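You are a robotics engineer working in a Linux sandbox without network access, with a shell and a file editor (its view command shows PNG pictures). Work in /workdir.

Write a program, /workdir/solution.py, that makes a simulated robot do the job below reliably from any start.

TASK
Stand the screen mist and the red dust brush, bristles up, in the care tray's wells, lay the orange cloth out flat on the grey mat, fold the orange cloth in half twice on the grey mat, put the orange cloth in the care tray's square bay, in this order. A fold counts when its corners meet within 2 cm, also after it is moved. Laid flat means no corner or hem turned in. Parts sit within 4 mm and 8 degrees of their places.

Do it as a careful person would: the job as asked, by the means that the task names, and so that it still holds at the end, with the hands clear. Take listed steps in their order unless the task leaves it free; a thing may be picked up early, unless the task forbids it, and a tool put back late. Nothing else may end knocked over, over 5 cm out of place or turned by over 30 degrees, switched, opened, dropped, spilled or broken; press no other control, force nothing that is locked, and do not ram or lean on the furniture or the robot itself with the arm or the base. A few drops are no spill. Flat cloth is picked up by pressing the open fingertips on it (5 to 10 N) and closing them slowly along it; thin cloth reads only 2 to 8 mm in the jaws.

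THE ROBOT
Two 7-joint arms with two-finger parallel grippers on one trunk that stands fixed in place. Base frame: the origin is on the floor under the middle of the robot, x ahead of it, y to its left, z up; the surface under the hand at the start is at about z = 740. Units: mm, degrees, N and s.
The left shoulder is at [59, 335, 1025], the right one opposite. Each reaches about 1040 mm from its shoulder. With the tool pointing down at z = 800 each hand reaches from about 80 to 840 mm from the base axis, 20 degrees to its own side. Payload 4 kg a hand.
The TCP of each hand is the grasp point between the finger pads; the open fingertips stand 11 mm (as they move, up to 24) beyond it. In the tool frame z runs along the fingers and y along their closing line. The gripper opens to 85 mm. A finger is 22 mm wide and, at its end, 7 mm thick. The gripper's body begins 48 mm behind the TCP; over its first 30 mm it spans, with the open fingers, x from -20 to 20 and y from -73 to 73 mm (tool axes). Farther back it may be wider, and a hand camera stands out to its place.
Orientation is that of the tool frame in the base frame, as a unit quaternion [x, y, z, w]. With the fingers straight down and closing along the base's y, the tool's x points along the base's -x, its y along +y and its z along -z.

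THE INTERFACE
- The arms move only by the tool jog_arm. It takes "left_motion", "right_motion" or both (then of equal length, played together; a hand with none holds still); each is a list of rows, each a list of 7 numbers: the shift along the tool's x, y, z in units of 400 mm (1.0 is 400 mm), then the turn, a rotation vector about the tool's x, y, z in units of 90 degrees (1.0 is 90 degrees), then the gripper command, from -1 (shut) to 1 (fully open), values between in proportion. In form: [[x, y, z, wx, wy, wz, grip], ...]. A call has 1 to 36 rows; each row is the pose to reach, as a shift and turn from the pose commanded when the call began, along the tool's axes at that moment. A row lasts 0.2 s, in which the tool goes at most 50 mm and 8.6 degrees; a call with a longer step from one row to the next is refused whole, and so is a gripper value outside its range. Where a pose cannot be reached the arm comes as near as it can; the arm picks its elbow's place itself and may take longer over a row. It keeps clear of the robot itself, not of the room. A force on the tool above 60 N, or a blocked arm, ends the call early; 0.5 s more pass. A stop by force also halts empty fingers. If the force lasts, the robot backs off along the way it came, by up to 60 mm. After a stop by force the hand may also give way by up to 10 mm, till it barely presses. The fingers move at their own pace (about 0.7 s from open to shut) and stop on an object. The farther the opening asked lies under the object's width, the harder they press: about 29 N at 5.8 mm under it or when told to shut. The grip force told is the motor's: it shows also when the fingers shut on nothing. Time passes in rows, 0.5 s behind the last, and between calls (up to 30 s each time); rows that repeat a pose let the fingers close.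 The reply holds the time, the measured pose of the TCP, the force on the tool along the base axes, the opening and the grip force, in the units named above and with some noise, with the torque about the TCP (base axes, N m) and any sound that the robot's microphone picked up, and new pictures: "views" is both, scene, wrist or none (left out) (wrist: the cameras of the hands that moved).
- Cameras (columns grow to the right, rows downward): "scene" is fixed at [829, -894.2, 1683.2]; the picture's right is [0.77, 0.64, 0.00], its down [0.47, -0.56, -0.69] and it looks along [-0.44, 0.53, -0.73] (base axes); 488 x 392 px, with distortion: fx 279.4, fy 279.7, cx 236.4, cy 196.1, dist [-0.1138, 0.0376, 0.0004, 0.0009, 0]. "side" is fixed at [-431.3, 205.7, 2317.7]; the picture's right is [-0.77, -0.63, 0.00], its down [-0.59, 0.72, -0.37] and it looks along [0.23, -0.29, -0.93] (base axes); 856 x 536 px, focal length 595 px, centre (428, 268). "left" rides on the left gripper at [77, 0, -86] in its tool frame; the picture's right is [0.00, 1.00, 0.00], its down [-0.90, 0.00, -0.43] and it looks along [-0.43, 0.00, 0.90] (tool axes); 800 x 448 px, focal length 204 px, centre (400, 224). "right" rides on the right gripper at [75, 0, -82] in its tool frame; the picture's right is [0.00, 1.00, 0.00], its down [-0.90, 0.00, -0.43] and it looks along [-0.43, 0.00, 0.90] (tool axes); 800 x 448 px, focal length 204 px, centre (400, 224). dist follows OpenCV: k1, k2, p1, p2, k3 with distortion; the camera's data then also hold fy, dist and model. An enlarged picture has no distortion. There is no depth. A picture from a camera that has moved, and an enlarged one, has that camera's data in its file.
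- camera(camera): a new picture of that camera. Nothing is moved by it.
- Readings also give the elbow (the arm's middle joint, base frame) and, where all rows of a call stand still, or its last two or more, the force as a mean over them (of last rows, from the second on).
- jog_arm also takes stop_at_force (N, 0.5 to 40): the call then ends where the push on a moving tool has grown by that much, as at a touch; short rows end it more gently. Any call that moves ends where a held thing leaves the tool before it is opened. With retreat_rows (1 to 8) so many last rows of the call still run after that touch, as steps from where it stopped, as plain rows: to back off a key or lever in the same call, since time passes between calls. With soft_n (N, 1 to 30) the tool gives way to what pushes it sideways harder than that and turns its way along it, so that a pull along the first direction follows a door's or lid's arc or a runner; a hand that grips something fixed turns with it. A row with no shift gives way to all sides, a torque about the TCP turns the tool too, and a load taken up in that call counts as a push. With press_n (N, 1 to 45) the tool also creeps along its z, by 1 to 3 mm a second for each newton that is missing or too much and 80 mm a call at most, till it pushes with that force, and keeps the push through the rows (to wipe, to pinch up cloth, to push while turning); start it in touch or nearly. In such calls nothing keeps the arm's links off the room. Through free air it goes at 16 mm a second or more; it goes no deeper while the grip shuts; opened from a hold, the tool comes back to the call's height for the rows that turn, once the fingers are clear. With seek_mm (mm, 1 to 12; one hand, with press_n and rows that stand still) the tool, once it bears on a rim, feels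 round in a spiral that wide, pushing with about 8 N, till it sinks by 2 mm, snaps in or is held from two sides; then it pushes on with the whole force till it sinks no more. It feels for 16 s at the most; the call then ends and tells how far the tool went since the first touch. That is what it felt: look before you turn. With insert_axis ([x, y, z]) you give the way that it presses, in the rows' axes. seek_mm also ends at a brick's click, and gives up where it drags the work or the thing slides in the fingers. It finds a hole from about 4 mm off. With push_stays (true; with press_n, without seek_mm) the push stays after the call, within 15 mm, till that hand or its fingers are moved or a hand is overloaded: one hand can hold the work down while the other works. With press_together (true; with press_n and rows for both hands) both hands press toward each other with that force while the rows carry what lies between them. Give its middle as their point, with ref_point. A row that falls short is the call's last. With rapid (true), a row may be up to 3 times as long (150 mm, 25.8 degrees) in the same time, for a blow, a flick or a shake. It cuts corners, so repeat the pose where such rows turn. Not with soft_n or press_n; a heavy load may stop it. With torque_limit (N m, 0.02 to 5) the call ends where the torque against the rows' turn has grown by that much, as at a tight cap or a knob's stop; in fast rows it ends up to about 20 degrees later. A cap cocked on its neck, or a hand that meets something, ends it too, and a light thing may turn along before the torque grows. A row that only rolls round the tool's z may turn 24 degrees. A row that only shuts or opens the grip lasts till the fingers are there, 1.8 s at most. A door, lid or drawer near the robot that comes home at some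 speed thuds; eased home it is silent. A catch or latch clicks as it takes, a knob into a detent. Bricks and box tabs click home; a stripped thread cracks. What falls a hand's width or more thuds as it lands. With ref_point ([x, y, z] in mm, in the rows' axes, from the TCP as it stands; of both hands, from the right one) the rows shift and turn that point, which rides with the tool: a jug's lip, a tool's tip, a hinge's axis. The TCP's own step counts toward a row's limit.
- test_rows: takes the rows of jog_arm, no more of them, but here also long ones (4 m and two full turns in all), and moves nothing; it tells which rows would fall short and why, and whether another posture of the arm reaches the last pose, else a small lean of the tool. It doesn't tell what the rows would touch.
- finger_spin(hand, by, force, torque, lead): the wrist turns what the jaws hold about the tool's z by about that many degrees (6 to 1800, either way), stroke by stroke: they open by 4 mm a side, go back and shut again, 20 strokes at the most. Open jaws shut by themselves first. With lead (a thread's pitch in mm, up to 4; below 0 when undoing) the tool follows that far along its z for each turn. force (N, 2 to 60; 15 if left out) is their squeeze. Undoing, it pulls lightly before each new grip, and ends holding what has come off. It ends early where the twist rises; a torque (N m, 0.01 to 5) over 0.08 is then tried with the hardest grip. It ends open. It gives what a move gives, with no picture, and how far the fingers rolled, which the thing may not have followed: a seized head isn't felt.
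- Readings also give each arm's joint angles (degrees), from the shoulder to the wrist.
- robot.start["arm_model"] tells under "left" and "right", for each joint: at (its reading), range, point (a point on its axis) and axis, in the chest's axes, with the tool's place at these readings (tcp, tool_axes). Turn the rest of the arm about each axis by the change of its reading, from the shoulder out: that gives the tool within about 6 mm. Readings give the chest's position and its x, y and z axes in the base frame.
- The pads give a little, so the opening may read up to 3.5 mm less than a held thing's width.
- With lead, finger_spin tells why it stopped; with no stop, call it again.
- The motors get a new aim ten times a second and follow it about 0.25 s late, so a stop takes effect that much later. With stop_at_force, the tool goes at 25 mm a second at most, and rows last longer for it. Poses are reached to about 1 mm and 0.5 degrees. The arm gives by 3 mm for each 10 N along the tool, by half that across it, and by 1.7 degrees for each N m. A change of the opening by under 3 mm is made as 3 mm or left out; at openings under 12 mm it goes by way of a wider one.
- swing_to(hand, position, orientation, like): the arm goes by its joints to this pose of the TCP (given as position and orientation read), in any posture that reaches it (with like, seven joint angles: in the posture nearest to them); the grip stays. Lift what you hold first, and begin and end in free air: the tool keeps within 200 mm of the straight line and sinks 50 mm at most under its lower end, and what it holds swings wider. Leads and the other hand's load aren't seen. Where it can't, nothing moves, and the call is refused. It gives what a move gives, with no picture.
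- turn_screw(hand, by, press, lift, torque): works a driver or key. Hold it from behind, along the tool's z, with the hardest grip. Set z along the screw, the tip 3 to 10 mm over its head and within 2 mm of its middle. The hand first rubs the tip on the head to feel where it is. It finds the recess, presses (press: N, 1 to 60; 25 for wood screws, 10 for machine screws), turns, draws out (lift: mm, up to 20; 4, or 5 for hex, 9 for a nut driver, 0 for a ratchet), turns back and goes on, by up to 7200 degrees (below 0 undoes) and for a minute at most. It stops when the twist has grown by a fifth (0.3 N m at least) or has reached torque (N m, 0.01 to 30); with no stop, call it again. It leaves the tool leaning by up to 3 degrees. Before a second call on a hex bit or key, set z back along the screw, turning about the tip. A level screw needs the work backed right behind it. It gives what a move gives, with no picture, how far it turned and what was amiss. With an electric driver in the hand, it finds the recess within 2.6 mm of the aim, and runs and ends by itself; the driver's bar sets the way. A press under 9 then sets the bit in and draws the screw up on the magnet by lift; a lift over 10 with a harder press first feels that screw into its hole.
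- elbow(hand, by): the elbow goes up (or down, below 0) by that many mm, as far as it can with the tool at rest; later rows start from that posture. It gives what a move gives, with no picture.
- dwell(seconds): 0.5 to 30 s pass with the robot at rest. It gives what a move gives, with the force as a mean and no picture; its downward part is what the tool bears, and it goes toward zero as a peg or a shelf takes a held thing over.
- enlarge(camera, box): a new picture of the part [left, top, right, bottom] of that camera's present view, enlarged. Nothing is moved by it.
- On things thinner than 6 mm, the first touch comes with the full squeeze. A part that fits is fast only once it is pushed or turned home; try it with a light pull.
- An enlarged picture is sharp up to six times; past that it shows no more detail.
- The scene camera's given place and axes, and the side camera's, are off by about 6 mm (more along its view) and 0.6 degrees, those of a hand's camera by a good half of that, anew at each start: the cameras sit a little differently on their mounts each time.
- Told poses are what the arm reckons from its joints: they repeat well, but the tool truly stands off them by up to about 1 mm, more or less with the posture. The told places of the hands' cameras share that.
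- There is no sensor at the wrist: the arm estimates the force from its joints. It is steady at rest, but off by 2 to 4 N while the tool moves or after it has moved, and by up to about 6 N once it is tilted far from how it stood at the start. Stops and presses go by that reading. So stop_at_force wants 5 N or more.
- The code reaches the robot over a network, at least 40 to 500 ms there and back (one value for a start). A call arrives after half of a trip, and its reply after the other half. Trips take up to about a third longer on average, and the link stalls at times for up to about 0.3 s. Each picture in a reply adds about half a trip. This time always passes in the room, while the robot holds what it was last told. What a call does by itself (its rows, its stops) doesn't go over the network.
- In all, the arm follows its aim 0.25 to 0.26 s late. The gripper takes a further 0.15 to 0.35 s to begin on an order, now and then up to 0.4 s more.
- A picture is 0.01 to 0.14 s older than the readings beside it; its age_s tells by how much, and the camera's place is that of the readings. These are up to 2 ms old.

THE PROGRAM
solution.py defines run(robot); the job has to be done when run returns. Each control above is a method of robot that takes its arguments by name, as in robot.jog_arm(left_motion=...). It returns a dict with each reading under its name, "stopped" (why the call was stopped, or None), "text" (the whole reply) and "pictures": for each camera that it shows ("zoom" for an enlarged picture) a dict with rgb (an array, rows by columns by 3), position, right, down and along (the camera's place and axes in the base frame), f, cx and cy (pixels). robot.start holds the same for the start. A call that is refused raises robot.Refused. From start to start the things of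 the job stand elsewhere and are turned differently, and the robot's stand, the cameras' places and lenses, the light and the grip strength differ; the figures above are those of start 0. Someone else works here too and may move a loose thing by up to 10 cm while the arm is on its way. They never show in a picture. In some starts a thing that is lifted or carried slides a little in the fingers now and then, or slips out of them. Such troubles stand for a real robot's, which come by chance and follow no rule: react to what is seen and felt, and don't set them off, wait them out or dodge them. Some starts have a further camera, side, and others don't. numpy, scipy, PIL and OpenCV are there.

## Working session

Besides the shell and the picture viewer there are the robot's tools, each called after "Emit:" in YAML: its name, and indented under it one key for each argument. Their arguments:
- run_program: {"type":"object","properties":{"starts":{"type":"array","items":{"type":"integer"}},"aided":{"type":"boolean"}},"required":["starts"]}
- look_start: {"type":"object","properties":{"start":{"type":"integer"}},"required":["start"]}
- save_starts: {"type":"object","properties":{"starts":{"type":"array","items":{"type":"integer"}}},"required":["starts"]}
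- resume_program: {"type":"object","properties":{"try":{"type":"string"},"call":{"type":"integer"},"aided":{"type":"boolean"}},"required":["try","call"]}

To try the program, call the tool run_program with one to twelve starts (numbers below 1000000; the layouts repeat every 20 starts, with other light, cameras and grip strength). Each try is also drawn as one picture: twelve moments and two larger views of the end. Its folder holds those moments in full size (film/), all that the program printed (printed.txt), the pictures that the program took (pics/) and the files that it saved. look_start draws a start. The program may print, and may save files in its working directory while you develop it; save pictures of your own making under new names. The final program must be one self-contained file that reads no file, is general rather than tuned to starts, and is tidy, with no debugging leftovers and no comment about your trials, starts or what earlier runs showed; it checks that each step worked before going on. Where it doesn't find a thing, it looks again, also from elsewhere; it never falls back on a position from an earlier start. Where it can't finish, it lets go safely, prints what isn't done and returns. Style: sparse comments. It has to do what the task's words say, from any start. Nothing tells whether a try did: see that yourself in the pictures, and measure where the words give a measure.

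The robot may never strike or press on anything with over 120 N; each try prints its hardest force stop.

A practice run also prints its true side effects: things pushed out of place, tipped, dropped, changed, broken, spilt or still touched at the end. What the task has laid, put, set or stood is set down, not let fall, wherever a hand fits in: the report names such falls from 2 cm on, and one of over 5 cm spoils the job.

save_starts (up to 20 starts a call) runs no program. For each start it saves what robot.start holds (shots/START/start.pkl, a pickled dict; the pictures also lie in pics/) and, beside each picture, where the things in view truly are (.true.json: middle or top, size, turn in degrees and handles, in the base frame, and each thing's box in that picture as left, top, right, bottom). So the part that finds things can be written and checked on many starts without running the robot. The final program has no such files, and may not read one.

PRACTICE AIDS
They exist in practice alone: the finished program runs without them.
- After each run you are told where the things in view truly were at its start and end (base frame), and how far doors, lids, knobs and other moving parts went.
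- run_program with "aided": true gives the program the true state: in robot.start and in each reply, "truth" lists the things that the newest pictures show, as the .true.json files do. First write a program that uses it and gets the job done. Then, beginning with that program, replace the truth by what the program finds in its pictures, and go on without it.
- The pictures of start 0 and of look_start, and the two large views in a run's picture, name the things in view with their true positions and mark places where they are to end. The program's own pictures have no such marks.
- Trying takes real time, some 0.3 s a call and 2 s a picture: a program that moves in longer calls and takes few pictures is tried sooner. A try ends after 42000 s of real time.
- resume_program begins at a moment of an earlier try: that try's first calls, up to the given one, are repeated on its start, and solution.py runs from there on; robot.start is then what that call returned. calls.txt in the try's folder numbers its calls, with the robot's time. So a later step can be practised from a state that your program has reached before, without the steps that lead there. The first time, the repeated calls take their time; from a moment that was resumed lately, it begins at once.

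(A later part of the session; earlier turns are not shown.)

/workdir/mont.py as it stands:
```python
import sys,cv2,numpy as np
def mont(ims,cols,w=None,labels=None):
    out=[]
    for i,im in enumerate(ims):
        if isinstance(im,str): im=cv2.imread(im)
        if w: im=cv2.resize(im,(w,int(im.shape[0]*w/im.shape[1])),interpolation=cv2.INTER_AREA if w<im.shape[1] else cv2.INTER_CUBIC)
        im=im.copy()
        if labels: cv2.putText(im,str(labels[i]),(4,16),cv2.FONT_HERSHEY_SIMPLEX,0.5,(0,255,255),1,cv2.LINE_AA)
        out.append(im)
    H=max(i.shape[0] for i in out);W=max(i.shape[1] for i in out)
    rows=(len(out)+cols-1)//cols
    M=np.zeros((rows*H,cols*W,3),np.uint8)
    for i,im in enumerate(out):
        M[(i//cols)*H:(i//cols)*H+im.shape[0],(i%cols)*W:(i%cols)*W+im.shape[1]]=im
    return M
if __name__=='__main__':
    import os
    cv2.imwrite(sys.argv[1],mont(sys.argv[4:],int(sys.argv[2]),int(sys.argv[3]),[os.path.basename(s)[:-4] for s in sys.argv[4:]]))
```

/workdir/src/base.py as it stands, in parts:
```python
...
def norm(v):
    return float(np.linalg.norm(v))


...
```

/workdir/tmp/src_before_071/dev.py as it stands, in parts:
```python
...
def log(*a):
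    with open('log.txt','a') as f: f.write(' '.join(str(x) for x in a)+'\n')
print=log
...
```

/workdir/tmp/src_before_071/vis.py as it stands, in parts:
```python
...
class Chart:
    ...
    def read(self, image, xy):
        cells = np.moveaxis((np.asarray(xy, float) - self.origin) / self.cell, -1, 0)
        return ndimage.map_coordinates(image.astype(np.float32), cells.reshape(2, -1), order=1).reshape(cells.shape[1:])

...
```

Emit:
run_program:
  starts: [80,86,89,102,103,104,105,110,112,113,114,116]
  aided: true

```text
start 80: the program ran to its end; ended at 628 s after 320 calls; force stops 0; side effects: none; picture: runs/071_start80/film.png
truly, at the start (base frame, mm): screen mist middle [516.0, 294.0, 785.0], turned -87.0 degrees; red dust brush middle [508.0, 224.0, 768.0], turned 44.0 degrees; orange cloth middle [555.0, -303.0, 762.0], its own corners [[553.0, -313.0, 741.0], [534.0, -404.0, 741.0], [555.0, -283.0, 808.0], [616.0, -231.0, 741.0]], 27% lying open; grey mat top [668.0, -45.0, 740.0], turned -90.0 degrees; care tray's square bay top [657.0, 265.0, 744.0], turned -90.0 degrees; care tray middle [688.0, 265.0, 755.0], turned -90.0 degrees
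truly, at the end (base frame, mm): screen mist middle [787.0, 322.0, 789.0], turned -87.0 degrees; red dust brush middle [787.0, 207.0, 772.0], turned 43.0 degrees; orange cloth middle [742.0, -42.0, 755.0], its own corners [[624.0, -5.0, 741.0], [709.0, 71.0, 775.0], [785.0, -162.0, 774.0], [761.0, -149.0, 768.0]], 33% lying open; grey mat top [668.0, -45.0, 740.0], turned -90.0 degrees; care tray's square bay top [657.0, 265.0, 744.0], turned -90.0 degrees; care tray middle [688.0, 265.0, 755.0], turned -90.0 degrees

start 86: the program ran to its end; ended at 637 s after 288 calls; force stops 0; side effects: none; picture: runs/071_start86/film.png
truly, at the start (base frame, mm): screen mist middle [343.0, 343.0, 785.0], turned -81.0 degrees; red dust brush middle [344.0, 250.0, 768.0], turned -147.0 degrees; orange cloth middle [411.0, -296.0, 762.0], its own corners [[423.0, -301.0, 741.0], [411.0, -393.0, 741.0], [399.0, -279.0, 807.0], [459.0, -199.0, 741.0]], 24% lying open; grey mat top [518.0, 5.0, 740.0], turned -90.0 degrees; care tray's square bay top [507.0, 315.0, 744.0], turned -90.0 degrees; care tray middle [538.0, 315.0, 755.0], turned -90.0 degrees
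truly, at the end (base frame, mm): screen mist middle [637.0, 373.0, 789.0], turned -81.0 degrees; red dust brush middle [637.0, 257.0, 772.0], turned -122.0 degrees; orange cloth middle [438.0, -140.0, 757.0], its own corners [[436.0, -70.0, 741.0], [463.0, -243.0, 741.0], [463.0, -256.0, 741.0], [418.0, -73.0, 741.0]], 26% lying open; grey mat top [518.0, 5.0, 740.0], turned -90.0 degrees; care tray's square bay top [507.0, 315.0, 744.0], turned -90.0 degrees; care tray middle [538.0, 315.0, 755.0], turned -90.0 degrees; white charging lead middle [617.0, -360.0, 742.0]; small flat plug middle [716.0, -334.0, 744.0], turned -90.0 degrees; black charging lead middle [617.0, -484.0, 742.0]; wide plug middle [717.0, -386.0, 744.0], turned -90.0 degrees

start 89: the program ran to its end; ended at 614 s after 296 calls; force stops 0; side effects: none; picture: runs/071_start89/film.png
truly, at the start (base frame, mm): screen mist middle [444.0, 399.0, 785.0], turned 167.0 degrees; red dust brush middle [454.0, 322.0, 768.0], turned 31.0 degrees; orange cloth middle [538.0, -207.0, 761.0], its own corners [[560.0, -211.0, 741.0], [552.0, -297.0, 741.0], [541.0, -199.0, 783.0], [603.0, -125.0, 741.0]], 25% lying open; grey mat top [618.0, 55.0, 740.0], turned -90.0 degrees; care tray's square bay top [607.0, 365.0, 744.0], turned -90.0 degrees; care tray middle [638.0, 365.0, 755.0], turned -90.0 degrees; white charging lead middle [717.0, -310.0, 742.0]; small flat plug middle [816.0, -284.0, 744.0], turned -90.0 degrees; wide plug middle [817.0, -336.0, 744.0], turned -90.0 degrees
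truly, at the end (base frame, mm): screen mist middle [737.0, 423.0, 789.0], turned 168.0 degrees; red dust brush middle [737.0, 307.0, 772.0], turned 32.0 degrees; orange cloth middle [546.0, -106.0, 755.0], its own corners [[628.0, -183.0, 758.0], [510.0, -76.0, 741.0], [516.0, -50.0, 741.0], [601.0, -189.0, 740.0]], 29% lying open; grey mat top [618.0, 55.0, 740.0], turned -90.0 degrees; care tray's square bay top [607.0, 365.0, 744.0], turned -90.0 degrees; care tray middle [638.0, 365.0, 755.0], turned -90.0 degrees; white charging lead middle [717.0, -310.0, 742.0]; black charging lead middle [717.0, -434.0, 742.0]

start 102: the program ran to its end; ended at 630 s after 361 calls; force stops 0; side effects: none; picture: runs/071_start102/film.png
truly, at the start (base frame, mm): screen mist middle [349.0, 353.0, 785.0], turned 64.0 degrees; red dust brush middle [340.0, 220.0, 768.0], turned -126.0 degrees; orange cloth middle [447.0, -240.0, 758.0], its own corners [[448.0, -248.0, 741.0], [458.0, -343.0, 741.0], [440.0, -263.0, 787.0], [493.0, -160.0, 741.0]], 26% lying open; grey mat top [518.0, 5.0, 740.0], turned -90.0 degrees; care tray's square bay top [507.0, 315.0, 744.0], turned -90.0 degrees; care tray middle [538.0, 315.0, 755.0], turned -90.0 degrees; white charging lead middle [617.0, -360.0, 742.0]; small flat plug middle [716.0, -334.0, 744.0], turned -90.0 degrees; wide plug middle [717.0, -386.0, 744.0], turned -90.0 degrees; black charging lead middle [618.0, -484.0, 742.0]; round pin plug middle [720.0, -458.0, 744.0], turned -90.0 degrees; silver phone middle [851.0, -355.0, 772.0], turned -90.0 degrees
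truly, at the end (base frame, mm): screen mist middle [636.0, 373.0, 789.0], turned 59.0 degrees; red dust brush middle [637.0, 257.0, 772.0], turned -127.0 degrees; orange cloth middle [613.0, 34.0, 752.0], its own corners [[554.0, 143.0, 745.0], [554.0, 151.0, 741.0], [535.0, -32.0, 741.0], [640.0, 22.0, 766.0]], 33% lying open; grey mat top [518.0, 5.0, 740.0], turned -90.0 degrees; care tray's square bay top [507.0, 316.0, 744.0], turned -90.0 degrees; care tray middle [538.0, 316.0, 755.0], turned -90.0 degrees; white charging lead middle [617.0, -360.0, 742.0]; small flat plug middle [716.0, -334.0, 744.0], turned -90.0 degrees; black charging lead middle [618.0, -484.0, 742.0]; wide plug middle [717.0, -386.0, 744.0], turned -90.0 degrees

start 103: the program ran to its end; ended at 606 s after 338 calls; force stops 0; side effects: none; picture: runs/071_start103/film.png
truly, at the start (base frame, mm): screen mist middle [472.0, 238.0, 785.0], turned -90.0 degrees; red dust brush middle [448.0, 188.0, 768.0], turned 5.0 degrees; orange cloth middle [508.0, -368.0, 767.0], its own corners [[520.0, -379.0, 741.0], [492.0, -467.0, 741.0], [503.0, -344.0, 788.0], [572.0, -273.0, 741.0]], 22% lying open; grey mat top [618.0, -95.0, 740.0], turned -90.0 degrees; care tray's square bay top [607.0, 215.0, 744.0], turned -90.0 degrees; care tray middle [638.0, 215.0, 755.0], turned -90.0 degrees; white charging lead middle [717.0, -460.0, 742.0]
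truly, at the end (base frame, mm): screen mist middle [736.0, 273.0, 789.0], turned -101.0 degrees; red dust brush middle [737.0, 157.0, 772.0], turned 6.0 degrees; orange cloth middle [612.0, -86.0, 741.0], its own corners [[457.0, 53.0, 741.0], [745.0, 72.0, 741.0], [772.0, -224.0, 741.0], [477.0, -235.0, 744.0]], 99% lying open; grey mat top [618.0, -95.0, 740.0], turned -90.0 degrees; care tray's square bay top [607.0, 215.0, 744.0], turned -90.0 degrees; care tray middle [638.0, 215.0, 755.0], turned -90.0 degrees

start 104: the program ran to its end; ended at 640 s after 308 calls; force stops 0; side effects: none; picture: runs/071_start104/film.png
truly, at the start (base frame, mm): screen mist middle [401.0, 405.0, 785.0], turned -83.0 degrees; red dust brush middle [393.0, 336.0, 768.0], turned 152.0 degrees; orange cloth middle [470.0, -209.0, 763.0], its own corners [[468.0, -224.0, 742.0], [460.0, -310.0, 741.0], [470.0, -179.0, 783.0], [483.0, -108.0, 741.0]], 22% lying open; grey mat top [568.0, 55.0, 740.0], turned -90.0 degrees; care tray's square bay top [557.0, 365.0, 744.0], turned -90.0 degrees; care tray middle [588.0, 365.0, 755.0], turned -90.0 degrees; white charging lead middle [667.0, -310.0, 742.0]; small flat plug middle [766.0, -284.0, 744.0], turned -90.0 degrees; wide plug middle [767.0, -336.0, 744.0], turned -90.0 degrees
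truly, at the end (base frame, mm): screen mist middle [687.0, 423.0, 789.0], turned -84.0 degrees; red dust brush middle [687.0, 307.0, 772.0], turned 151.0 degrees; orange cloth middle [616.0, 69.0, 752.0], its own corners [[709.0, -14.0, 747.0], [621.0, 199.0, 741.0], [502.0, 142.0, 760.0], [564.0, -40.0, 741.0]], 44% lying open; grey mat top [568.0, 55.0, 740.0], turned -90.0 degrees; care tray's square bay top [557.0, 365.0, 744.0], turned -90.0 degrees; care tray middle [588.0, 365.0, 755.0], turned -90.0 degrees; white charging lead middle [667.0, -310.0, 742.0]; black charging lead middle [667.0, -434.0, 742.0]; small flat plug middle [766.0, -284.0, 744.0], turned -90.0 degrees; wide plug middle [767.0, -336.0, 744.0], turned -90.0 degrees

start 105: the program ran to its end; ended at 607 s after 266 calls; force stops 0; side effects: none; picture: runs/071_start105/film.png
truly, at the start (base frame, mm): screen mist middle [437.0, 275.0, 785.0], turned -89.0 degrees; red dust brush middle [459.0, 194.0, 768.0], turned -158.0 degrees; orange cloth middle [517.0, -360.0, 763.0], its own corners [[518.0, -371.0, 740.0], [524.0, -463.0, 741.0], [520.0, -332.0, 779.0], [542.0, -256.0, 741.0]], 23% lying open; grey mat top [618.0, -45.0, 740.0], turned -90.0 degrees; care tray's square bay top [607.0, 265.0, 744.0], turned -90.0 degrees; care tray middle [638.0, 265.0, 755.0], turned -90.0 degrees; white charging lead middle [717.0, -410.0, 742.0]
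truly, at the end (base frame, mm): screen mist middle [738.0, 326.0, 789.0], turned -88.0 degrees; red dust brush middle [738.0, 210.0, 772.0], turned -158.0 degrees; orange cloth middle [528.0, -132.0, 743.0], its own corners [[596.0, -199.0, 741.0], [603.0, -197.0, 741.0], [603.0, -202.0, 742.0], [598.0, -195.0, 743.0]], 27% lying open; grey mat top [618.0, -45.0, 740.0], turned -90.0 degrees; care tray's square bay top [607.0, 268.0, 744.0], turned -90.0 degrees; care tray middle [638.0, 268.0, 755.0], turned -90.0 degrees; white charging lead middle [717.0, -410.0, 742.0]

start 110: the program ran to its end; ended at 622 s after 323 calls; force stops 0; side effects: none; picture: runs/071_start110/film.png
truly, at the start (base frame, mm): screen mist middle [451.0, 442.0, 785.0], turned -98.0 degrees; red dust brush middle [473.0, 342.0, 768.0], turned -94.0 degrees; orange cloth middle [499.0, -146.0, 760.0], its own corners [[501.0, -141.0, 741.0], [475.0, -230.0, 741.0], [453.0, -176.0, 778.0], [569.0, -111.0, 743.0]], 24% lying open; grey mat top [618.0, 105.0, 740.0], turned -90.0 degrees; care tray's square bay top [607.0, 415.0, 744.0], turned -90.0 degrees; white charging lead middle [717.0, -260.0, 742.0]; care tray middle [638.0, 415.0, 755.0], turned -90.0 degrees; small flat plug middle [816.0, -234.0, 744.0], turned -90.0 degrees; black charging lead middle [717.0, -384.0, 742.0]; wide plug middle [817.0, -286.0, 744.0], turned -90.0 degrees
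truly, at the end (base frame, mm): screen mist middle [736.0, 472.0, 789.0], turned -100.0 degrees; red dust brush middle [737.0, 356.0, 772.0], turned -96.0 degrees; orange cloth middle [719.0, 87.0, 753.0], its own corners [[677.0, 265.0, 741.0], [688.0, 7.0, 741.0], [707.0, -42.0, 741.0], [644.0, 36.0, 743.0]], 30% lying open; grey mat top [618.0, 105.0, 740.0], turned -90.0 degrees; care tray's square bay top [607.0, 415.0, 744.0], turned -90.0 degrees; care tray middle [638.0, 415.0, 755.0], turned -90.0 degrees; white charging lead middle [717.0, -260.0, 742.0]; black charging lead middle [717.0, -384.0, 742.0]

start 112: the program ran to its end; ended at 605 s after 322 calls; force stops 1, the hardest at 69 N; side effects: none; picture: runs/071_start112/film.png
truly, at the start (base frame, mm): screen mist middle [416.0, 326.0, 785.0], turned -89.0 degrees; red dust brush middle [416.0, 278.0, 768.0], turned -179.0 degrees; orange cloth middle [482.0, -245.0, 763.0], its own corners [[487.0, -262.0, 741.0], [497.0, -355.0, 741.0], [460.0, -214.0, 783.0], [496.0, -136.0, 741.0]], 23% lying open; grey mat top [568.0, 5.0, 740.0], turned -90.0 degrees; care tray's square bay top [557.0, 315.0, 744.0], turned -90.0 degrees; care tray middle [588.0, 315.0, 755.0], turned -90.0 degrees
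truly, at the end (base frame, mm): screen mist middle [687.0, 372.0, 789.0], turned -89.0 degrees; red dust brush middle [687.0, 256.0, 772.0], turned 179.0 degrees; orange cloth middle [571.0, 4.0, 742.0], its own corners [[424.0, 149.0, 744.0], [432.0, -142.0, 754.0], [726.0, -136.0, 741.0], [695.0, 142.0, 741.0]], 98% lying open; grey mat top [568.0, 5.0, 740.0], turned -90.0 degrees; care tray's square bay top [557.0, 315.0, 744.0], turned -90.0 degrees; care tray middle [588.0, 315.0, 755.0], turned -90.0 degrees; white charging lead middle [667.0, -360.0, 742.0]; black charging lead middle [667.0, -484.0, 742.0]; small flat plug middle [766.0, -334.0, 744.0], turned -90.0 degrees

start 113: the program ran to its end; ended at 523 s after 261 calls; force stops 0; side effects: none; picture: runs/071_start113/film.png
truly, at the start (base frame, mm): screen mist middle [396.0, 297.0, 785.0], turned -86.0 degrees; red dust brush middle [415.0, 201.0, 768.0], turned -108.0 degrees; orange cloth middle [466.0, -345.0, 765.0], its own corners [[460.0, -340.0, 740.0], [484.0, -434.0, 741.0], [490.0, -316.0, 793.0], [483.0, -217.0, 741.0]], 26% lying open; grey mat top [568.0, -45.0, 740.0], turned -90.0 degrees; care tray's square bay top [557.0, 265.0, 744.0], turned -90.0 degrees; care tray middle [588.0, 265.0, 755.0], turned -90.0 degrees; white charging lead middle [667.0, -410.0, 742.0]; small flat plug middle [766.0, -384.0, 744.0], turned -90.0 degrees
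truly, at the end (base frame, mm): screen mist middle [686.0, 323.0, 789.0], turned -86.0 degrees; red dust brush middle [686.0, 207.0, 772.0], turned -108.0 degrees; orange cloth middle [567.0, 271.0, 749.0], its own corners [[508.0, 209.0, 766.0], [509.0, 198.0, 760.0], [499.0, 198.0, 745.0], [491.0, 209.0, 747.0]], 26% lying open; grey mat top [568.0, -45.0, 740.0], turned -90.0 degrees; care tray's square bay top [557.0, 265.0, 744.0], turned -90.0 degrees; care tray middle [588.0, 265.0, 755.0], turned -90.0 degrees; white charging lead middle [667.0, -410.0, 742.0]

start 114: the program ran to its end; ended at 673 s after 301 calls; force stops 0; side effects: none; picture: runs/071_start114/film.png
truly, at the start (base frame, mm): screen mist middle [552.0, 348.0, 785.0], turned 26.0 degrees; red dust brush middle [557.0, 263.0, 768.0], turned 119.0 degrees; orange cloth middle [627.0, -288.0, 766.0], its own corners [[624.0, -288.0, 741.0], [608.0, -381.0, 741.0], [676.0, -292.0, 782.0], [683.0, -174.0, 741.0]], 22% lying open; grey mat top [718.0, 5.0, 740.0], turned -90.0 degrees; care tray's square bay top [707.0, 315.0, 744.0], turned -90.0 degrees; care tray middle [738.0, 315.0, 755.0], turned -90.0 degrees
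truly, at the end (base frame, mm): screen mist middle [838.0, 378.0, 789.0], turned 26.0 degrees; red dust brush middle [838.0, 262.0, 772.0], turned 118.0 degrees; orange cloth middle [630.0, 13.0, 754.0], its own corners [[606.0, 193.0, 741.0], [640.0, 33.0, 741.0], [594.0, -92.0, 741.0], [555.0, 56.0, 743.0]], 41% lying open; grey mat top [718.0, 5.0, 740.0], turned -90.0 degrees; care tray's square bay top [708.0, 320.0, 744.0], turned -90.0 degrees; care tray middle [739.0, 320.0, 755.0], turned -90.0 degrees

start 116: the program ran to its end; ended at 619 s after 337 calls; force stops 0; side effects: none; picture: runs/071_start116/film.png
truly, at the start (base frame, mm): screen mist middle [402.0, 301.0, 785.0], turned -150.0 degrees; red dust brush middle [409.0, 234.0, 768.0], turned 106.0 degrees; orange cloth middle [466.0, -328.0, 764.0], its own corners [[470.0, -333.0, 741.0], [511.0, -422.0, 741.0], [490.0, -287.0, 792.0], [457.0, -211.0, 741.0]], 23% lying open; grey mat top [568.0, -45.0, 740.0], turned -90.0 degrees; care tray's square bay top [557.0, 265.0, 744.0], turned -90.0 degrees; care tray middle [588.0, 265.0, 755.0], turned -90.0 degrees; white charging lead middle [667.0, -410.0, 742.0]; small flat plug middle [766.0, -384.0, 744.0], turned -90.0 degrees; wide plug middle [767.0, -436.0, 744.0], turned -90.0 degrees; black charging lead middle [667.0, -534.0, 742.0]; round pin plug middle [770.0, -508.0, 744.0], turned -90.0 degrees
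truly, at the end (base frame, mm): screen mist middle [685.0, 327.0, 789.0], turned -151.0 degrees; red dust brush middle [684.0, 211.0, 772.0], turned 106.0 degrees; orange cloth middle [536.0, -132.0, 751.0], its own corners [[458.0, -147.0, 741.0], [486.0, -148.0, 741.0], [490.0, -190.0, 741.0], [480.0, -195.0, 753.0]], 20% lying open; grey mat top [568.0, -45.0, 740.0], turned -90.0 degrees; care tray's square bay top [556.0, 269.0, 744.0], turned -90.0 degrees; care tray middle [587.0, 269.0, 755.0], turned -90.0 degrees; white charging lead middle [667.0, -410.0, 742.0]
```

```bash
cd /workdir; python3 story.py 071 80 86 89 102 103 104 | cut -c1-1800
```

```text
80: VAR [25] [0] STOP30 SHORT -0.1 MIST DONE STOP49 SHORT -0.3 BRUSH DONE o22/27 r51+@62 TRAIL o41/41 l51+@71 <311.87> LAY_AWAY o44/46 r51+@83 <243.73> LAY_AWAY [turn_over ] [open_up ] o68/72 l51/r51+@96 <265.73> WAY -1 o78/83 o86/90 o88/92 SMOOTH o90/94 o93/98 SMOOTH l51/r51+@141 RECOVER o15/18 r51+@157 TRAIL o19/21 [open_up ] o19/22 r51+@172 TRAIL o22/25 [open_up ] o23/26 r51+@187 TRAIL o33/36 l51+@196 <262.08> LAY_AWAY o43/45 r51+@208 <242.52> LAY_AWAY [turn_over ] [open_up ] o32/36 l51/r51+@221 <252.68> LAY_AWAY o23/26 [turn_over ] o25/28 r51+@239 TRAIL o36/39 l51+@248 <286.28> LAY_AWAY o43/46 r51+@260 <247.22> LAY_AWAY [turn_over ] [open_up ] o40/44 l51/r51+@273 <264.88> LAY_AWAY o32/35 r51+@285 <219.09> LAY_AWAY [turn_over ] o26/28 r51+@299 TRAIL o23/27 l51+@308 <234.01> LAY_AWAY RECOVER
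86: VAR [25] [0] STOP30 SHORT -0.0 MIST DONE GRASP [589, 245, 781] [12, 0, -31] room 5.4 girth 54 stands  STOP61 SHORT 13.3 GRASP [491, 112, 769] [0, -25, 0] room 15.0 girth 23.6 stand !75(joint 6 at its end (1 ) STOP78 SHORT 1.0 STOP95 SHORT -0.0 BRUSH DONE UNWIND left [-24.0, 27.3, -80.7, 93.2, -145.7, -78.7, 119.6] o22/24 r51+@111 TRAIL o28/31 l51+@120 <277.68> LAY_AWAY o61/62 r51+@132 <299.24> LAY_AWAY [turn_over ] [open_up ] o45/48 l51/r51+@145 <266.95> WAY -1 o37/42 l51/r51+@162 <309.18> LAY_AWAY o66/65 [turn_over ] o65/68 l51/r51+@179 <280.37> WAY -1 o94/96 o97/100 o98/100 SMOOTH [spread ] l46/r46+@211 [fold_once T] o49/52 CHECK True [ 2.  -0.2] 4.4 pairs [4, 5] spread 301 <147.14> [left_behind 0] [fold_again T] o23/26 CHECK False [ 6.  -2.4] 21.2 pairs [13, 10] spread 18 [[2, - o23/26 r51+@252 TRAIL o25/28 l51+@261 <206.84> LAY_AWAY o21/23 [turn_over ] [open_up ] o21/23 r51+@279 TRAIL RECOVER
89: VAR [8] [3] STOP30 SHORT 1.9 MIST DONE STOP49 SHORT -0.3 BRUSH DONE o21/25 r51+@62 TRAIL o30/33 [open_up ] o29/34 r51+@77 TRAIL o39/39 l51+@86 <294.8> LAY_AWAY o40/41 r51+@98 <223.29> LAY_AWAY [turn_over ] [open_up ] o29/34 r51+@112 TRAIL o36/39 l51+@121 <361.91> LAY_AWAY o38/41 [turn_over ] [open_up ] o39/43 l51/r51+@138 <247.7> LAY_AWAY o71/73 [turn_over ] o72/76 l51/r51+@155 <254.23> WAY -1 o78/82 o85/90 o92/97 SMOOTH o95/100 o97/100 SMOOTH l51/r51+@200 <277.54> WAY -1 o80/84 o81/84 o95/99 SMOOTH o97/100 o98/100 SMOOTH [spread ] l46/r46+@246 [fold_once T] o49/52 CHECK True [ 1.2 -1.1] 4.6 pairs [2, 9] spread 301 <150.78> [left_behind 0] [fold_again T] o24/27 CHECK False [4.2 3.7] 25.8 pairs [12, 15] spread 18 [[3, 10, o24/27 r51+@287 TRAIL RECOVER
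102: VAR [8] [3] STOP30 SHORT 0.5 MIST DONE STOP49 SHORT 0.5 BRUSH DONE o22/26 r51+@62 TRAIL o57/59 l51+@71 <324.91> LAY_AWAY o53/55 r51+@83 <241.71> LAY_AWAY [turn_over ] [open_up ] o72/76 l51/r51+@96 <257.55> WAY -1 o80/84 o81/86 o85/89 SMOOTH o83/88 o87/92 SMOOTH l51/r51-@143 o80/85 o80/85 o87/92 SMOOTH o86/91 o88/93 SMOOTH l66/r66+@179 <279.89> WAY 1 o80/85 o91/96 o93/98 SMOOTH o93/98 o94/98 SMOOTH l51/r51+@224 <282.29> WAY 1 o93/98 o94/98 o95/99 SMOOTH o95/99 o96/100 SMOOTH [spread ] l46/r46+@270 [fold_once T] o47/51 CHECK True [-0.9 -1.7] 6.2 pairs [3, 3] spread 299 <146.94> [left_behind 0] [fold_again T] o24/27 CHECK True [4.3 2.3] 13.2 pairs [6, 9] spread 13 [[4, -4, -1 l52+@308 [stow T] BAY False [ 9.7 -0.7] 12.4 [-16, 19] -14 out 10.6 spread 22  l51+@325 o30/35 CHECK False [32.6 70.2] 80.1 pairs [86, 100] spread 192 [[35 o30/35 r51+@340 TRAIL o24/27 l51+@349 <221.69> LAY_AWAY RECOVER
103: VAR [25] [0] STOP30 SHORT 0.1 MIST DONE STOP49 SHORT 0.0 BRUSH DONE o19/22 r51+@62 TRAIL o33/36 l51+@71 <217.8> LAY_AWAY o57/59 [turn_over ] [open_up ] o57/60 l51/r51+@88 <277.61> WAY -1 o84/89 o90/95 o92/95 SMOOTH o95/98 o98/100 SMOOTH [spread ] l46/r46+@135 [fold_once T] o49/52 CHECK True [ 2.7 -0.4] 9.6 pairs [6, 3] spread 301 <151.05> [left_behind 0] [fold_again T] o25/27 CHECK False [ 7.  10.3] 23.4 pairs [10, 8] spread 17 [[3, -1 o25/27 r51+@176 TRAIL o60/62 l51+@185 <325.77> LAY_AWAY o46/47 r51+@197 <245.13> LAY_AWAY [turn_over ] [open_up ] o71/74 l51/r51-@212 o61/64 l66/r66+@220 <279.16> LAY_AWAY o62/61 [turn_over ] o65/68 l51/r51+@237 <209.95> WAY -1 o82/84 o85/88 o95/99 SMOOTH o96/100 o97/100 SMOOTH l51/r51+@282 <281.23> LAY_AWAY o85/88 [turn_over ] o85/90 l51/r51+@299 <281.44> WAY -1 o91/94 o95/99 o95/99 SMOOTH o94/98
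104: VAR [25] [0] STOP30 SHORT -0.2 MIST DONE STOP49 SHORT -0.2 BRUSH DONE o19/22 r51+@62 TRAIL o59/60 l51+@71 <354.34> LAY_AWAY o61/61 r51+@83 <252.31> LAY_AWAY [turn_over ] [open_up ] o77/79 l51/r51-@98 o69/72 l66/r66-@108 o58/61 l80/r80-@118 o48/52 l51/r51-@128 o47/50 l66/r66+@136 <244.04> LAY_AWAY o26/26 [turn_over ] o32/36 l51/r51+@153 <275.67> LAY_AWAY o39/41 r51+@165 <220.02> LAY_AWAY [turn_over ] o31/35 l51/r51+@178 <277.85> LAY_AWAY o40/40 [turn_over ] o41/44 l51/r51+@195 <278.03> WAY -1 o93/96 o96/98 o97/100 SMOOTH [spread ] l46/r46+@227 [fold_once T] o48/51 CHECK True [ 1.1 -1.7] 6.7 pairs [5, 1] spread 296 <143.66> [left_behind 0] [fold_again T] o25/28 CHECK True [ 7.8 -0.2] 11.0 pairs [8, 11] spread 14 [[0, -3, l52+@265 [stow T] BAY False [15.8  2.8] 19.3 [10, -8] 7 out 4.3 spread 28 [[-4 l51+@282 o32/36 CHECK False [32.5 75.2] 92.6 pairs [156, 80] spread 215 [[-5 o32/36 l51/r51+@296 <198.8> LAY_AWAY RECOVER
```

```bash
cd /workdir; python3 story.py 071 105 110 112 113 114 116 | cut -c1-1800; cat story.py
```

```text
105: VAR [25] [0] STOP30 SHORT 0.1 MIST DONE STOP49 SHORT 0.0 BRUSH DONE o20/23 r51+@62 TRAIL o33/34 l51+@71 <216.72> LAY_AWAY o33/34 [turn_over ] [open_up ] o33/35 l51/r51+@88 <277.93> WAY -1 o93/96 o95/99 o97/100 SMOOTH [spread ] l46/r46+@120 [fold_once T] o48/51 CHECK True [-0.7 -0.4] 4.3 pairs [4, 1] spread 300 <147.28> [left_behind 0] [fold_again T] o25/27 CHECK True [ 6. -0.] 11.3 pairs [4, 6] spread 8 [[3, -1, 0], l52+@158 [stow T] BAY False [0.  3.7] 17.6 [2, 19] -7 out 7.0 spread 13 [[-76, l51+@175 o37/39 CHECK False [ -0.7 112.8] 47.0 pairs [88, 8] spread 259 [[12 o37/39 l51/r51+@189 <211.37> LAY_AWAY o60/62 [turn_over ] o61/64 l51/r51+@206 <281.64> WAY -1 o92/96 o96/100 o97/100 SMOOTH [spread ] l60/r60+@238 [fold_once T] o48/50 CHECK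 True [ 1.9 -1.2] 7.9 pairs [2, 7] spread 300 <148.12> [left_behind 0] [fold_again T]
110: VAR [25] [0] STOP30 SHORT -0.2 MIST DONE STOP49 SHORT -0.3 BRUSH DONE o19/24 r51+@62 TRAIL o31/32 [open_up ] o30/34 l51/r51-@78 o28/32 r66+@87 TRAIL o33/35 l51+@96 <210.54> LAY_AWAY o51/55 !104(the arm would meet the) r51-@105 o51/55 !108(the arm would meet the) r66-@109 [turn_over ] [open_up ] o51/55 l51/r51+@119 <208.68> LAY_AWAY o58/61 [turn_over ] o59/63 l51/r51-@138 o54/56 l66/r66+@146 <213.42> LAY_AWAY o52/54 r51+@158 <225.67> LAY_AWAY [turn_over ] o60/64 r51+@172 TRAIL o39/40 l51+@181 <287.68> LAY_AWAY o48/50 r51+@193 <211.96> LAY_AWAY [turn_over ] [open_up ] o44/49 l51/r51+@206 <201.66> LAY_AWAY o57/60 !214(the arm would meet the) r51-@215 o57/60 !218(the arm would meet the) r66-@219 [turn_over ] o55/60 l51/r51+@229 <308.06> LAY_AWAY o37/41 r51+@241 <218.44> LAY_AWAY [turn_over ] o43/47 l51/r51+@254 <319.99> LAY_AWAY o28/32 r51+@266 <252.98> LAY_AWAY [turn_over ] o23/27 r51-@282 o24/27 r66-@293 o26/30 r80+@302 TRAIL o26/28 l51+@311 <221.25> LAY_AWAY RECOVER
112: VAR [8] [3] STOP29 SHORT 0.5 STOP46 SHORT -0.1 MIST DONE STOP65 SHORT 12.2 STOP66 BRUSH DONE o20/23 r51+@79 TRAIL o31/32 l51+@88 <245.35> LAY_AWAY o53/54 r51+@100 <245.51> LAY_AWAY [turn_over ] [open_up ] o81/84 l51/r51+@113 <280.18> WAY -1 o94/95 o96/100 o97/100 SMOOTH [spread ] l46/r46+@145 [fold_once T] o48/52 CHECK True [1.1 2. ] 6.1 pairs [3, 1] spread 301 <139.96> [left_behind 0] [fold_again T] o25/26 CHECK True [4.2 0.9] 8.4 pairs [4, 7] spread 11 [[3, -1, 1], l52+@183 [stow T] BAY False [26.6  1.4] 25.9 [-9, 21] -9 out 7.0 spread 53 [[- l51+@200 o36/38 CHECK False [19.8 95.4] 70.6 pairs [151, 63] spread 218 [[2, o36/38 l51/r51-@216 o32/35 l66/r66+@224 <242.33> LAY_AWAY o43/45 [turn_over ] o43/46 l51/r51+@241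 <224.62> LAY_AWAY o44/47 r51+@253 <237.92> LAY_AWAY [turn_over ] o65/69 l51/r51+@266 <235.76> STOP272 WAY -1 o83/86 l51/r51+@283 <292.41> WAY 1 o92/95 o93/96 o94/97 SMOOTH o93/95
113: VAR [25] [0] STOP30 SHORT 0.1 MIST DONE STOP49 SHORT 10.1 STOP50 BRUSH DONE o24/26 r51+@63 TRAIL o39/40 l51+@72 <316.1> LAY_AWAY o42/45 r51+@84 <247.0> LAY_AWAY [turn_over ] [open_up ] o72/77 l51/r51+@97 <259.16> WAY -1 o79/84 o81/85 o86/91 SMOOTH o16/13 o27/30 SMOOTH r51+@141 TRAIL o37/39 l51+@150 <333.45> LAY_AWAY o42/44 r51+@162 <308.66> LAY_AWAY [turn_over ] [open_up ] o73/76 l51/r51+@175 <274.48> WAY -1 o87/91 o92/97 o95/100 SMOOTH [spread ] l46/r46+@207 [fold_once T] o47/51 CHECK True [-1.4 -1.5] 8.4 pairs [8, 1] spread 296 <151.61> [left_behind 0] [fold_again T] o25/27 CHECK True [ 8.1 -1.6] 11.1 pairs [11, 15] spread 21 [[-4, 0 l52+@245 [stow T] BAY True [11.   6.7] 40.9 [16, 11] 3 out 3.9 spread 25 [[-45 ALL DONE 517
114: VAR [25] [0] STOP30 SHORT 0.3 MIST DONE SHORT -0.2 BRUSH DONE o17/22 r51+@62 TRAIL o31/34 l51+@71 <260.04> LAY_AWAY o44/46 r51+@83 <275.04> LAY_AWAY [turn_over ] [open_up ] o75/79 l51/r51+@96 <278.75> LAY_AWAY o72/75 [turn_over ] o73/77 l51/r51-@115 o66/72 l66/r66+@123 <295.55> WAY -1 o71/77 l51/r51+@140 <285.95> LAY_AWAY o60/63 [turn_over ] o61/64 l51/r51+@157 <283.49> WAY -1 o91/95 o92/94 o93/96 SMOOTH o92/95 o93/98 SMOOTH l51/r51-@204 o86/90 o90/96 o93/100 SMOOTH o96/100 o98/100 SMOOTH [spread ] l46/r46+@241 [fold_once T] o48/53 CHECK True [ 0. -2.] 3.9 pairs [1, 1] spread 298 <144.45> [left_behind 0] [fold_again T] o25/27 CHECK True [5.  1.4] 12.0 pairs [3, 10] spread 12 [[0, -2, 0 l52+@279 [stow T] BAY False [33.2  0.6] 24.3 [0, -1] 0 out -3.7 spread 56 [[-8 l51+@296
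116: VAR [8] [3] STOP30 SHORT 0.1 MIST DONE STOP49 SHORT 10.8 STOP50 BRUSH DONE o22/23 r51+@63 TRAIL o39/40 l51+@72 <313.85> LAY_AWAY o49/51 r51+@84 <205.49> LAY_AWAY [turn_over ] [open_up ] o61/64 l51/r51+@97 <254.84> WAY -1 o83/87 o82/85 o88/90 SMOOTH o86/90 o89/92 SMOOTH !144(the arm would meet the) l51/r51-@144 !145(the arm would meet the) o80/83 o82/85 o89/93 SMOOTH o93/96 o95/99 SMOOTH l66/r66+@181 !182(the arm would meet the) !185(the arm would meet the) RECOVER !186(the arm would meet the) o64/67 l51/r51+@194 <271.35> WAY 1 o55/57 l51/r51+@211 <289.0> LAY_AWAY o47/49 [turn_over ] o46/49 l51/r51+@228 <261.72> LAY_AWAY o75/77 [turn_over ] o75/78 l51/r51+@245 <280.47> WAY -1 o89/92 o94/97 o99/100 SMOOTH [spread ] l46/r46+@277 [fold_once T] o49/51 CHECK True [0.7 1.5] 5.2 pairs [4, 11] spread 298 <142.48> [left_behind 0] [fold_again T] o24/26 CHECK True [ 7.  -5.7] 10.4 pairs [14, 13] spread 20 [[-6, 1 l52+@315 [stow T] BAY False [1.5 0.2] 18.3 [-4, 32] -15 out 12.0 spread 22 [[- l51+@332
import sys,re,glob
run=sys.argv[1]
for d in sorted(glob.glob(f'runs/{run}_start*'),key=lambda f:int(f.split('start')[1])):
    if len(sys.argv)>2 and d.split('start')[1] not in sys.argv[2:]: continue
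    out=[];pend=[];n=0
    for l in open(d+'/log.txt'):
        l=l.strip()
        m=re.match(r'#(\d+)',l)
        if m: n=m[1]
        if l.startswith('VAR'): out.append(l)
        elif l.startswith('PINCH'): w=l.split(); pend.append(w[1][0]+str(int(float(l.split('span')[1].split()[0]))))
        elif l.startswith('>> pinch'): out.append('/'.join(pend)+('+' if 'True' in l else '-')+f'@{n}'); pend=[]
        elif l.startswith('>>'):
            w=l.split()
            if w[1] in('trail','lay_away','recover','smooth'): out.append(w[1].upper())
            elif w[1]=='stretch': out.append('<'+w[2]+'>')
            elif w[-1]!='None': out.append(f'[{w[1]} {w[-1][0] if len(w)>2 else ""}]')
        elif '!!' in l: out.append('!'+n+'('+re.sub(r'.*\(row \d+: ','',l.split('!!')[1])[:22]+')')
        elif 'STOP' in l and 'held thing' not in l and 'stretch' not in l: out.append('STOP'+n)
        elif not m and re.match('(?!TRAY|LOCATED|AT GRIP|SEATED)[A-Z]{3}',l): out.append(l.split(' box')[0].replace('OPEN ','o')[:60])
    print(d.split('start')[1]+':',' '.join(out))
```

```bash
cd /workdir; tail -n1 runs/071_start*/log.txt | grep "^#" | cut -c1-30 | tr '\n' ' '; cat > tmp/tow.py <<'E'
import re,glob,sys,numpy as np,ast
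for d in sorted(sum([glob.glob(f'runs/{r}_start*') for r in sys.argv[1:]],[])):
    L=open(d+'/log.txt').read().split('\n'); tray=None; on=False
    for i,l in enumerate(L):
        if l.startswith('TRAY'): tray=np.array([float(x) for x in re.findall(r'-?[\d.]+',l)[:2]])
        if 'PINCH left' in l and any('stow' in x for x in L[i:i+12]): on=True; print(d,'bay',tray+(-31,0))
        if on and l.startswith('#') and ' C[[' in l:
            c=np.array(ast.literal_eval(re.search(r' C(\[\[.*\]\])',l)[1]),float); m=re.search(r'\| l (\S+) (\S+) (w\S+)',l)
            if m and ('carry' in l or 'lay_down' in l or 'gather' in l): print('  ',l.split()[0],l.split()[3][:14].ljust(14),(np.array(ast.literal_eval(m[1]))-np.r_[tray+(-31,0),740]).astype(int).tolist(),m[3],'sp',int(max(np.linalg.norm(a-b) for a in c for b in c)),str((c-np.r_[tray+(-31,0),740]).astype(int).tolist()).replace(' ',''))
        if l.startswith('BAY'): on=False; print('  ',l[:70])
E
python3 tmp/tow.py 071
```

```text
#361 630.3s/4523 jog_ clear_ha #338 605.9s/4506 jog_ clear_ha #308 640.4s/5206 jog_ clear_ha #266 607.2s/4562 jog_ clear_ha #323 621.7s/5555 jog_ clear_ha #322 605.3s/4601 jog_ clear_ha #261 522.8s/3956 jog_ clear_ha #301 672.9s/4657 jog_ clear_ha #337 619.2s/4609 jog_ clear_ha #320 628.0s/5665 jog_ clear_ha #288 637.0s/4467 jog_ clear_ha #296 613.4s/4633 jog_ clear_ha runs/071_start102 bay [506.1 314.9]
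   #307 gather<pinch   [-122, -352, 26] w2.9 sp 12 [[-4,-466,1],[-5,-463,6],[-16,-462,1],[-7,-458,1]]
   #308 gather<pinch   [-122, -352, 42] w2.9 sp 12 [[-5,-465,1],[-6,-462,6],[-17,-461,1],[-8,-457,1]]
   #309 carry<stow     [-128, -289, 47] w2.9 sp 9 [[-76,-442,1],[-76,-440,6],[-83,-436,1],[-74,-435,1]]
   #310 carry<stow     [-126, -168, 64] w2.9 sp 9 [[-137,-327,2],[-135,-325,6],[-142,-320,1],[-133,-323,1]]
   #311 carry<stow     [-112, -89, 88] w2.9 sp 9 [[-144,-235,1],[-142,-234,6],[-148,-228,1],[-140,-232,1]]
   #312 carry<stow     [-92, -23, 88] w2.9 sp 9 [[-146,-166,2],[-144,-166,4],[-150,-159,1],[-142,-164,1]]
   #313 carry<stow     [-50, 25, 76] w2.9 sp 10 [[-140,-102,4],[-141,-101,9],[-142,-95,1],[-136,-102,2]]
   #314 carry<lay_down [32, 48, 53] w2.9 sp 18 [[-103,-28,33],[-101,-31,35],[-107,-14,37],[-104,-25,34]]
   #315 carry<lay_down [41, 57, 42] w3.2 sp 21 [[-95,-30,26],[-94,-33,27],[-100,-14,34],[-99,-25,29]]
   #316 lay_down<stow  [73, 87, 92] w40.3 sp 22 [[-95,-31,26],[-93,-34,27],[-100,-14,34],[-99,-25,30]]
   BAY False [ 9.7 -0.7] 12.4 [-16, 19] -14 out 10.6 spread 22 [[-95, -32
runs/071_start104 bay [555.1 364.3]
   #264 gather<pinch   [-129, -364, 26] w1.9 sp 15 [[-18,-471,8],[-12,-464,12],[-10,-470,2],[-20,-471,1]]
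   #265 gather<pinch   [-129, -363, 42] w1.9 sp 15 [[-15,-472,8],[-10,-465,11],[-9,-471,2],[-20,-471,1]]
   #266 carry<stow     [-129, -289, 47] w1.9 sp 23 [[-45,-432,9],[-39,-427,12],[-41,-438,2],[-51,-444,1]]
   #267 carry<stow     [-125, -170, 65] w1.9 sp 25 [[-80,-324,9],[-72,-320,12],[-78,-332,2],[-89,-335,1]]
   #268 carry<stow     [-112, -89, 87] w1.9 sp 26 [[-82,-237,9],[-74,-234,12],[-83,-246,2],[-94,-247,1]]
   #269 carry<stow     [-91, -24, 88] w1.9 sp 23 [[-82,-183,5],[-73,-182,7],[-83,-189,2],[-95,-189,1]]
   #270 carry<stow     [-50, 25, 78] w1.9 sp 36 [[-62,-139,33],[-55,-137,26],[-66,-140,6],[-78,-135,1]]
   #271 carry<lay_down [32, 47, 52] w1.9 sp 28 [[-56,-91,13],[-48,-93,16],[-66,-95,5],[-74,-89,5]]
   #272 carry<lay_down [41, 55, 41] w1.9 sp 29 [[-48,-85,13],[-40,-88,16],[-58,-90,5],[-67,-84,5]]
   #273 lay_down<stow  [73, 88, 94] w40.3 sp 28 [[-48,-85,13],[-39,-87,16],[-57,-89,5],[-65,-83,5]]
   BAY False [15.8  2.8] 19.3 [10, -8] 7 out 4.3 spread 28 [[-48, -85, 9]
runs/071_start105 bay [607.  265.5]
   #157 gather<pinch   [-125, -357, 26] w5.2 sp 8 [[-10,-468,3],[-10,-465,2],[-17,-469,1],[-15,-468,6]]
   #158 gather<pinch   [-126, -357, 42] w2.3 sp 8 [[-15,-465,3],[-14,-463,2],[-22,-466,1],[-21,-465,6]]
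   #159 carry<stow     [-128, -290, 46] w2.3 sp 8 [[-86,-439,3],[-85,-437,2],[-93,-436,1],[-91,-436,6]]
   #160 carry<stow     [-126, -169, 64] w2.3 sp 8 [[-131,-321,3],[-130,-320,2],[-137,-316,1],[-135,-315,7]]
   #161 carry<stow     [-111, -89, 87] w2.3 sp 10 [[-133,-228,3],[-136,-229,2],[-142,-225,1],[-136,-221,8]]
   #162 carry<stow     [-92, -23, 87] w2.3 sp 9 [[-140,-161,2],[-142,-161,1],[-147,-155,1],[-141,-154,4]]
   #163 carry<stow     [-50, 24, 75] w2.3 sp 13 [[-122,-104,12],[-125,-103,6],[-126,-95,3],[-125,-97,14]]
   #164 carry<lay_down [33, 48, 53] w2.3 sp 9 [[-85,-49,6],[-89,-48,6],[-87,-40,5],[-84,-43,9]]
   #165 carry<lay_down [41, 55, 41] w3.2 sp 9 [[-80,-48,6],[-84,-47,6],[-82,-39,5],[-77,-43,11]]
   #166 lay_down<stow  [75, 88, 91] w40.8 sp 13 [[-76,-46,6],[-81,-45,6],[-80,-38,5],[-70,-38,11]]
   BAY False [0.  3.7] 17.6 [2, 19] -7 out 7.0 spread 13 [[-76, -47, 2], 
runs/071_start112 bay [556.6 314.2]
   #182 gather<pinch   [-118, -361, 27] w2.8 sp 13 [[-3,-467,4],[-1,-462,4],[-13,-467,1],[-6,-468,2]]
   #183 gather<pinch   [-118, -361, 41] w2.4 sp 11 [[-9,-465,4],[-6,-461,4],[-17,-464,1],[-12,-465,2]]
   #184 carry<stow     [-127, -291, 46] w2.4 sp 12 [[-87,-437,4],[-80,-435,4],[-92,-435,1],[-88,-438,2]]
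   #185 carry<stow     [-125, -169, 65] w2.4 sp 19 [[-130,-317,4],[-119,-314,3],[-138,-316,1],[-135,-320,2]]
   #186 carry<stow     [-112, -90, 87] w2.4 sp 24 [[-127,-224,4],[-114,-221,2],[-138,-222,1],[-136,-226,2]]
   #187 carry<stow     [-91, -23, 87] w2.4 sp 29 [[-134,-159,2],[-118,-159,1],[-147,-155,1],[-146,-159,2]]
   #188 carry<stow     [-49, 24, 77] w2.4 sp 34 [[-121,-105,16],[-111,-110,28],[-129,-98,1],[-128,-103,2]]
   #189 carry<lay_down [33, 47, 52] w2.4 sp 51 [[-86,-42,15],[-73,-55,8],[-95,-17,35],[-95,-22,38]]
   #190 carry<lay_down [41, 56, 41] w2.4 sp 52 [[-82,-37,12],[-67,-49,7],[-96,-13,31],[-96,-17,33]]
   #191 lay_down<stow  [73, 86, 93] w40.0 sp 53 [[-80,-34,11],[-66,-46,6],[-96,-9,30],[-96,-14,32]]
   BAY False [26.6  1.4] 25.9 [-9, 21] -9 out 7.0 spread 53 [[-81, -34, 7
runs/071_start113 bay [552.6 263.4]
   #244 gather<pinch   [-121, -361, 26] w5.8 sp 22 [[-13,-464,20],[-1,-464,15],[-1,-465,1],[-16,-467,1]]
   #245 gather<pinch   [-120, -361, 41] w2.9 sp 23 [[-14,-464,20],[-2,-463,16],[-1,-465,1],[-17,-467,1]]
   #246 carry<stow     [-127, -289, 47] w2.9 sp 22 [[-70,-426,20],[-60,-430,17],[-61,-433,1],[-73,-433,2]]
   #247 carry<stow     [-126, -170, 64] w2.9 sp 23 [[-116,-312,21],[-108,-319,17],[-110,-323,1],[-121,-319,2]]
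   #248 carry<stow     [-110, -90, 88] w2.9 sp 24 [[-117,-218,22],[-109,-227,17],[-113,-231,2],[-124,-225,2]]
   #249 carry<stow     [-92, -23, 89] w2.9 sp 18 [[-117,-162,13],[-110,-170,8],[-114,-169,1],[-124,-161,1]]
   #250 carry<stow     [-50, 24, 76] w2.9 sp 22 [[-98,-111,43],[-93,-120,40],[-98,-122,28],[-108,-112,25]]
   #251 carry<lay_down [32, 47, 52] w2.9 sp 28 [[-56,-59,27],[-57,-74,21],[-67,-74,6],[-73,-62,7]]
   #252 carry<lay_down [41, 55, 40] w2.9 sp 28 [[-47,-54,27],[-48,-69,21],[-58,-69,5],[-66,-58,7]]
   #253 lay_down<stow  [74, 87, 95] w40.0 sp 25 [[-44,-54,26],[-43,-65,20],[-53,-65,5],[-61,-54,7]]
   BAY True [11.   6.7] 40.9 [16, 11] 3 out 3.9 spread 25 [[-45, -54, 22]
runs/071_start114 bay [705.5 316.6]
   #278 gather<pinch   [-121, -360, 26] w2.4 sp 13 [[-8,-469,2],[-6,-469,3],[-7,-456,5],[-13,-467,1]]
   #279 gather<pinch   [-123, -360, 39] w2.4 sp 18 [[-8,-469,2],[-5,-468,3],[-6,-451,7],[-13,-467,1]]
   #280 carry<stow     [-127, -289, 44] w2.4 sp 50 [[-54,-450,1],[-41,-431,4],[-36,-408,6],[-57,-454,1]]
   #281 carry<stow     [-125, -170, 63] w2.4 sp 52 [[-94,-339,1],[-75,-321,4],[-65,-301,6],[-98,-342,1]]
   #282 carry<stow     [-112, -89, 86] w2.4 sp 53 [[-101,-248,1],[-79,-234,4],[-67,-214,6],[-105,-251,1]]
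   #283 carry<stow     [-91, -24, 87] w2.4 sp 57 [[-106,-192,1],[-79,-181,3],[-61,-163,5],[-110,-193,1]]
   #284 carry<stow     [-50, 25, 75] w2.4 sp 67 [[-91,-141,13],[-63,-133,27],[-43,-116,40],[-95,-136,2]]
   #285 carry<lay_down [33, 47, 50] w2.4 sp 59 [[-92,-71,24],[-64,-84,9],[-38,-79,10],[-94,-68,26]]
   #286 carry<lay_down [44, 57, 42] w2.4 sp 66 [[-87,-67,5],[-52,-78,7],[-26,-72,11],[-92,-65,5]]
   #287 lay_down<stow  [71, 87, 89] w40.2 sp 56 [[-86,-64,5],[-52,-77,7],[-37,-73,10],[-92,-61,5]]
   BAY False [33.2  0.6] 24.3 [0, -1] 0 out -3.7 spread 56 [[-86, -65, 1]
runs/071_start116 bay [553.4 267.1]
   #314 gather<pinch   [-118, -364, 26] w2.3 sp 18 [[-12,-452,1],[-4,-463,3],[-4,-468,4],[-10,-462,13]]
   #315 gather<pinch   [-119, -364, 40] w2.3 sp 18 [[-13,-452,1],[-5,-463,3],[-5,-468,4],[-11,-462,13]]
   #316 carry<stow     [-128, -290, 47] w2.3 sp 17 [[-84,-424,1],[-84,-437,3],[-87,-441,4],[-89,-433,13]]
   #317 carry<stow     [-127, -169, 63] w2.3 sp 15 [[-139,-310,1],[-144,-322,4],[-149,-322,4],[-147,-314,13]]
   #318 carry<stow     [-111, -90, 86] w2.3 sp 15 [[-149,-214,1],[-156,-225,4],[-161,-224,4],[-157,-217,13]]
   #319 carry<stow     [-91, -24, 87] w2.3 sp 12 [[-141,-147,1],[-149,-156,4],[-151,-154,4],[-147,-148,12]]
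   #320 carry<stow     [-50, 24, 75] w2.3 sp 13 [[-134,-85,1],[-145,-93,3],[-146,-91,3],[-142,-86,11]]
   #321 carry<lay_down [32, 47, 52] w2.3 sp 16 [[-95,-17,25],[-95,-28,27],[-93,-30,23],[-84,-29,24]]
   #322 carry<lay_down [43, 56, 42] w2.3 sp 23 [[-95,-12,8],[-94,-24,13],[-88,-25,11],[-77,-23,18]]
   #323 lay_down<stow  [73, 87, 90] w40.3 sp 22 [[-92,-9,5],[-93,-21,9],[-86,-22,9],[-76,-21,16]]
   BAY False [1.5 0.2] 18.3 [-4, 32] -15 out 12.0 spread 22 [[-92, -9, 1]
```

```bash
cd /workdir; python3 kv.py 4 400 $(for s in 102 104 105 112 113 114 116; do echo "071_start$s/k*look_into*" ; done) 2>&1 | tail -3; ls runs/071_start1*/k*look_into*
```

```text
runs/071_start102/k318_look_into_l.pkl
runs/071_start102/k320_look_into_l.pkl
runs/071_start104/k275_look_into_l.pkl
runs/071_start104/k277_look_into_l.pkl
runs/071_start105/k168_look_into_l.pkl
runs/071_start105/k170_look_into_l.pkl
runs/071_start112/k193_look_into_l.pkl
runs/071_start112/k195_look_into_l.pkl
runs/071_start113/k255_look_into_l.pkl
runs/071_start114/k289_look_into_l.pkl
runs/071_start114/k291_look_into_l.pkl
runs/071_start116/k325_look_into_l.pkl
runs/071_start116/k327_look_into_l.pkl
```

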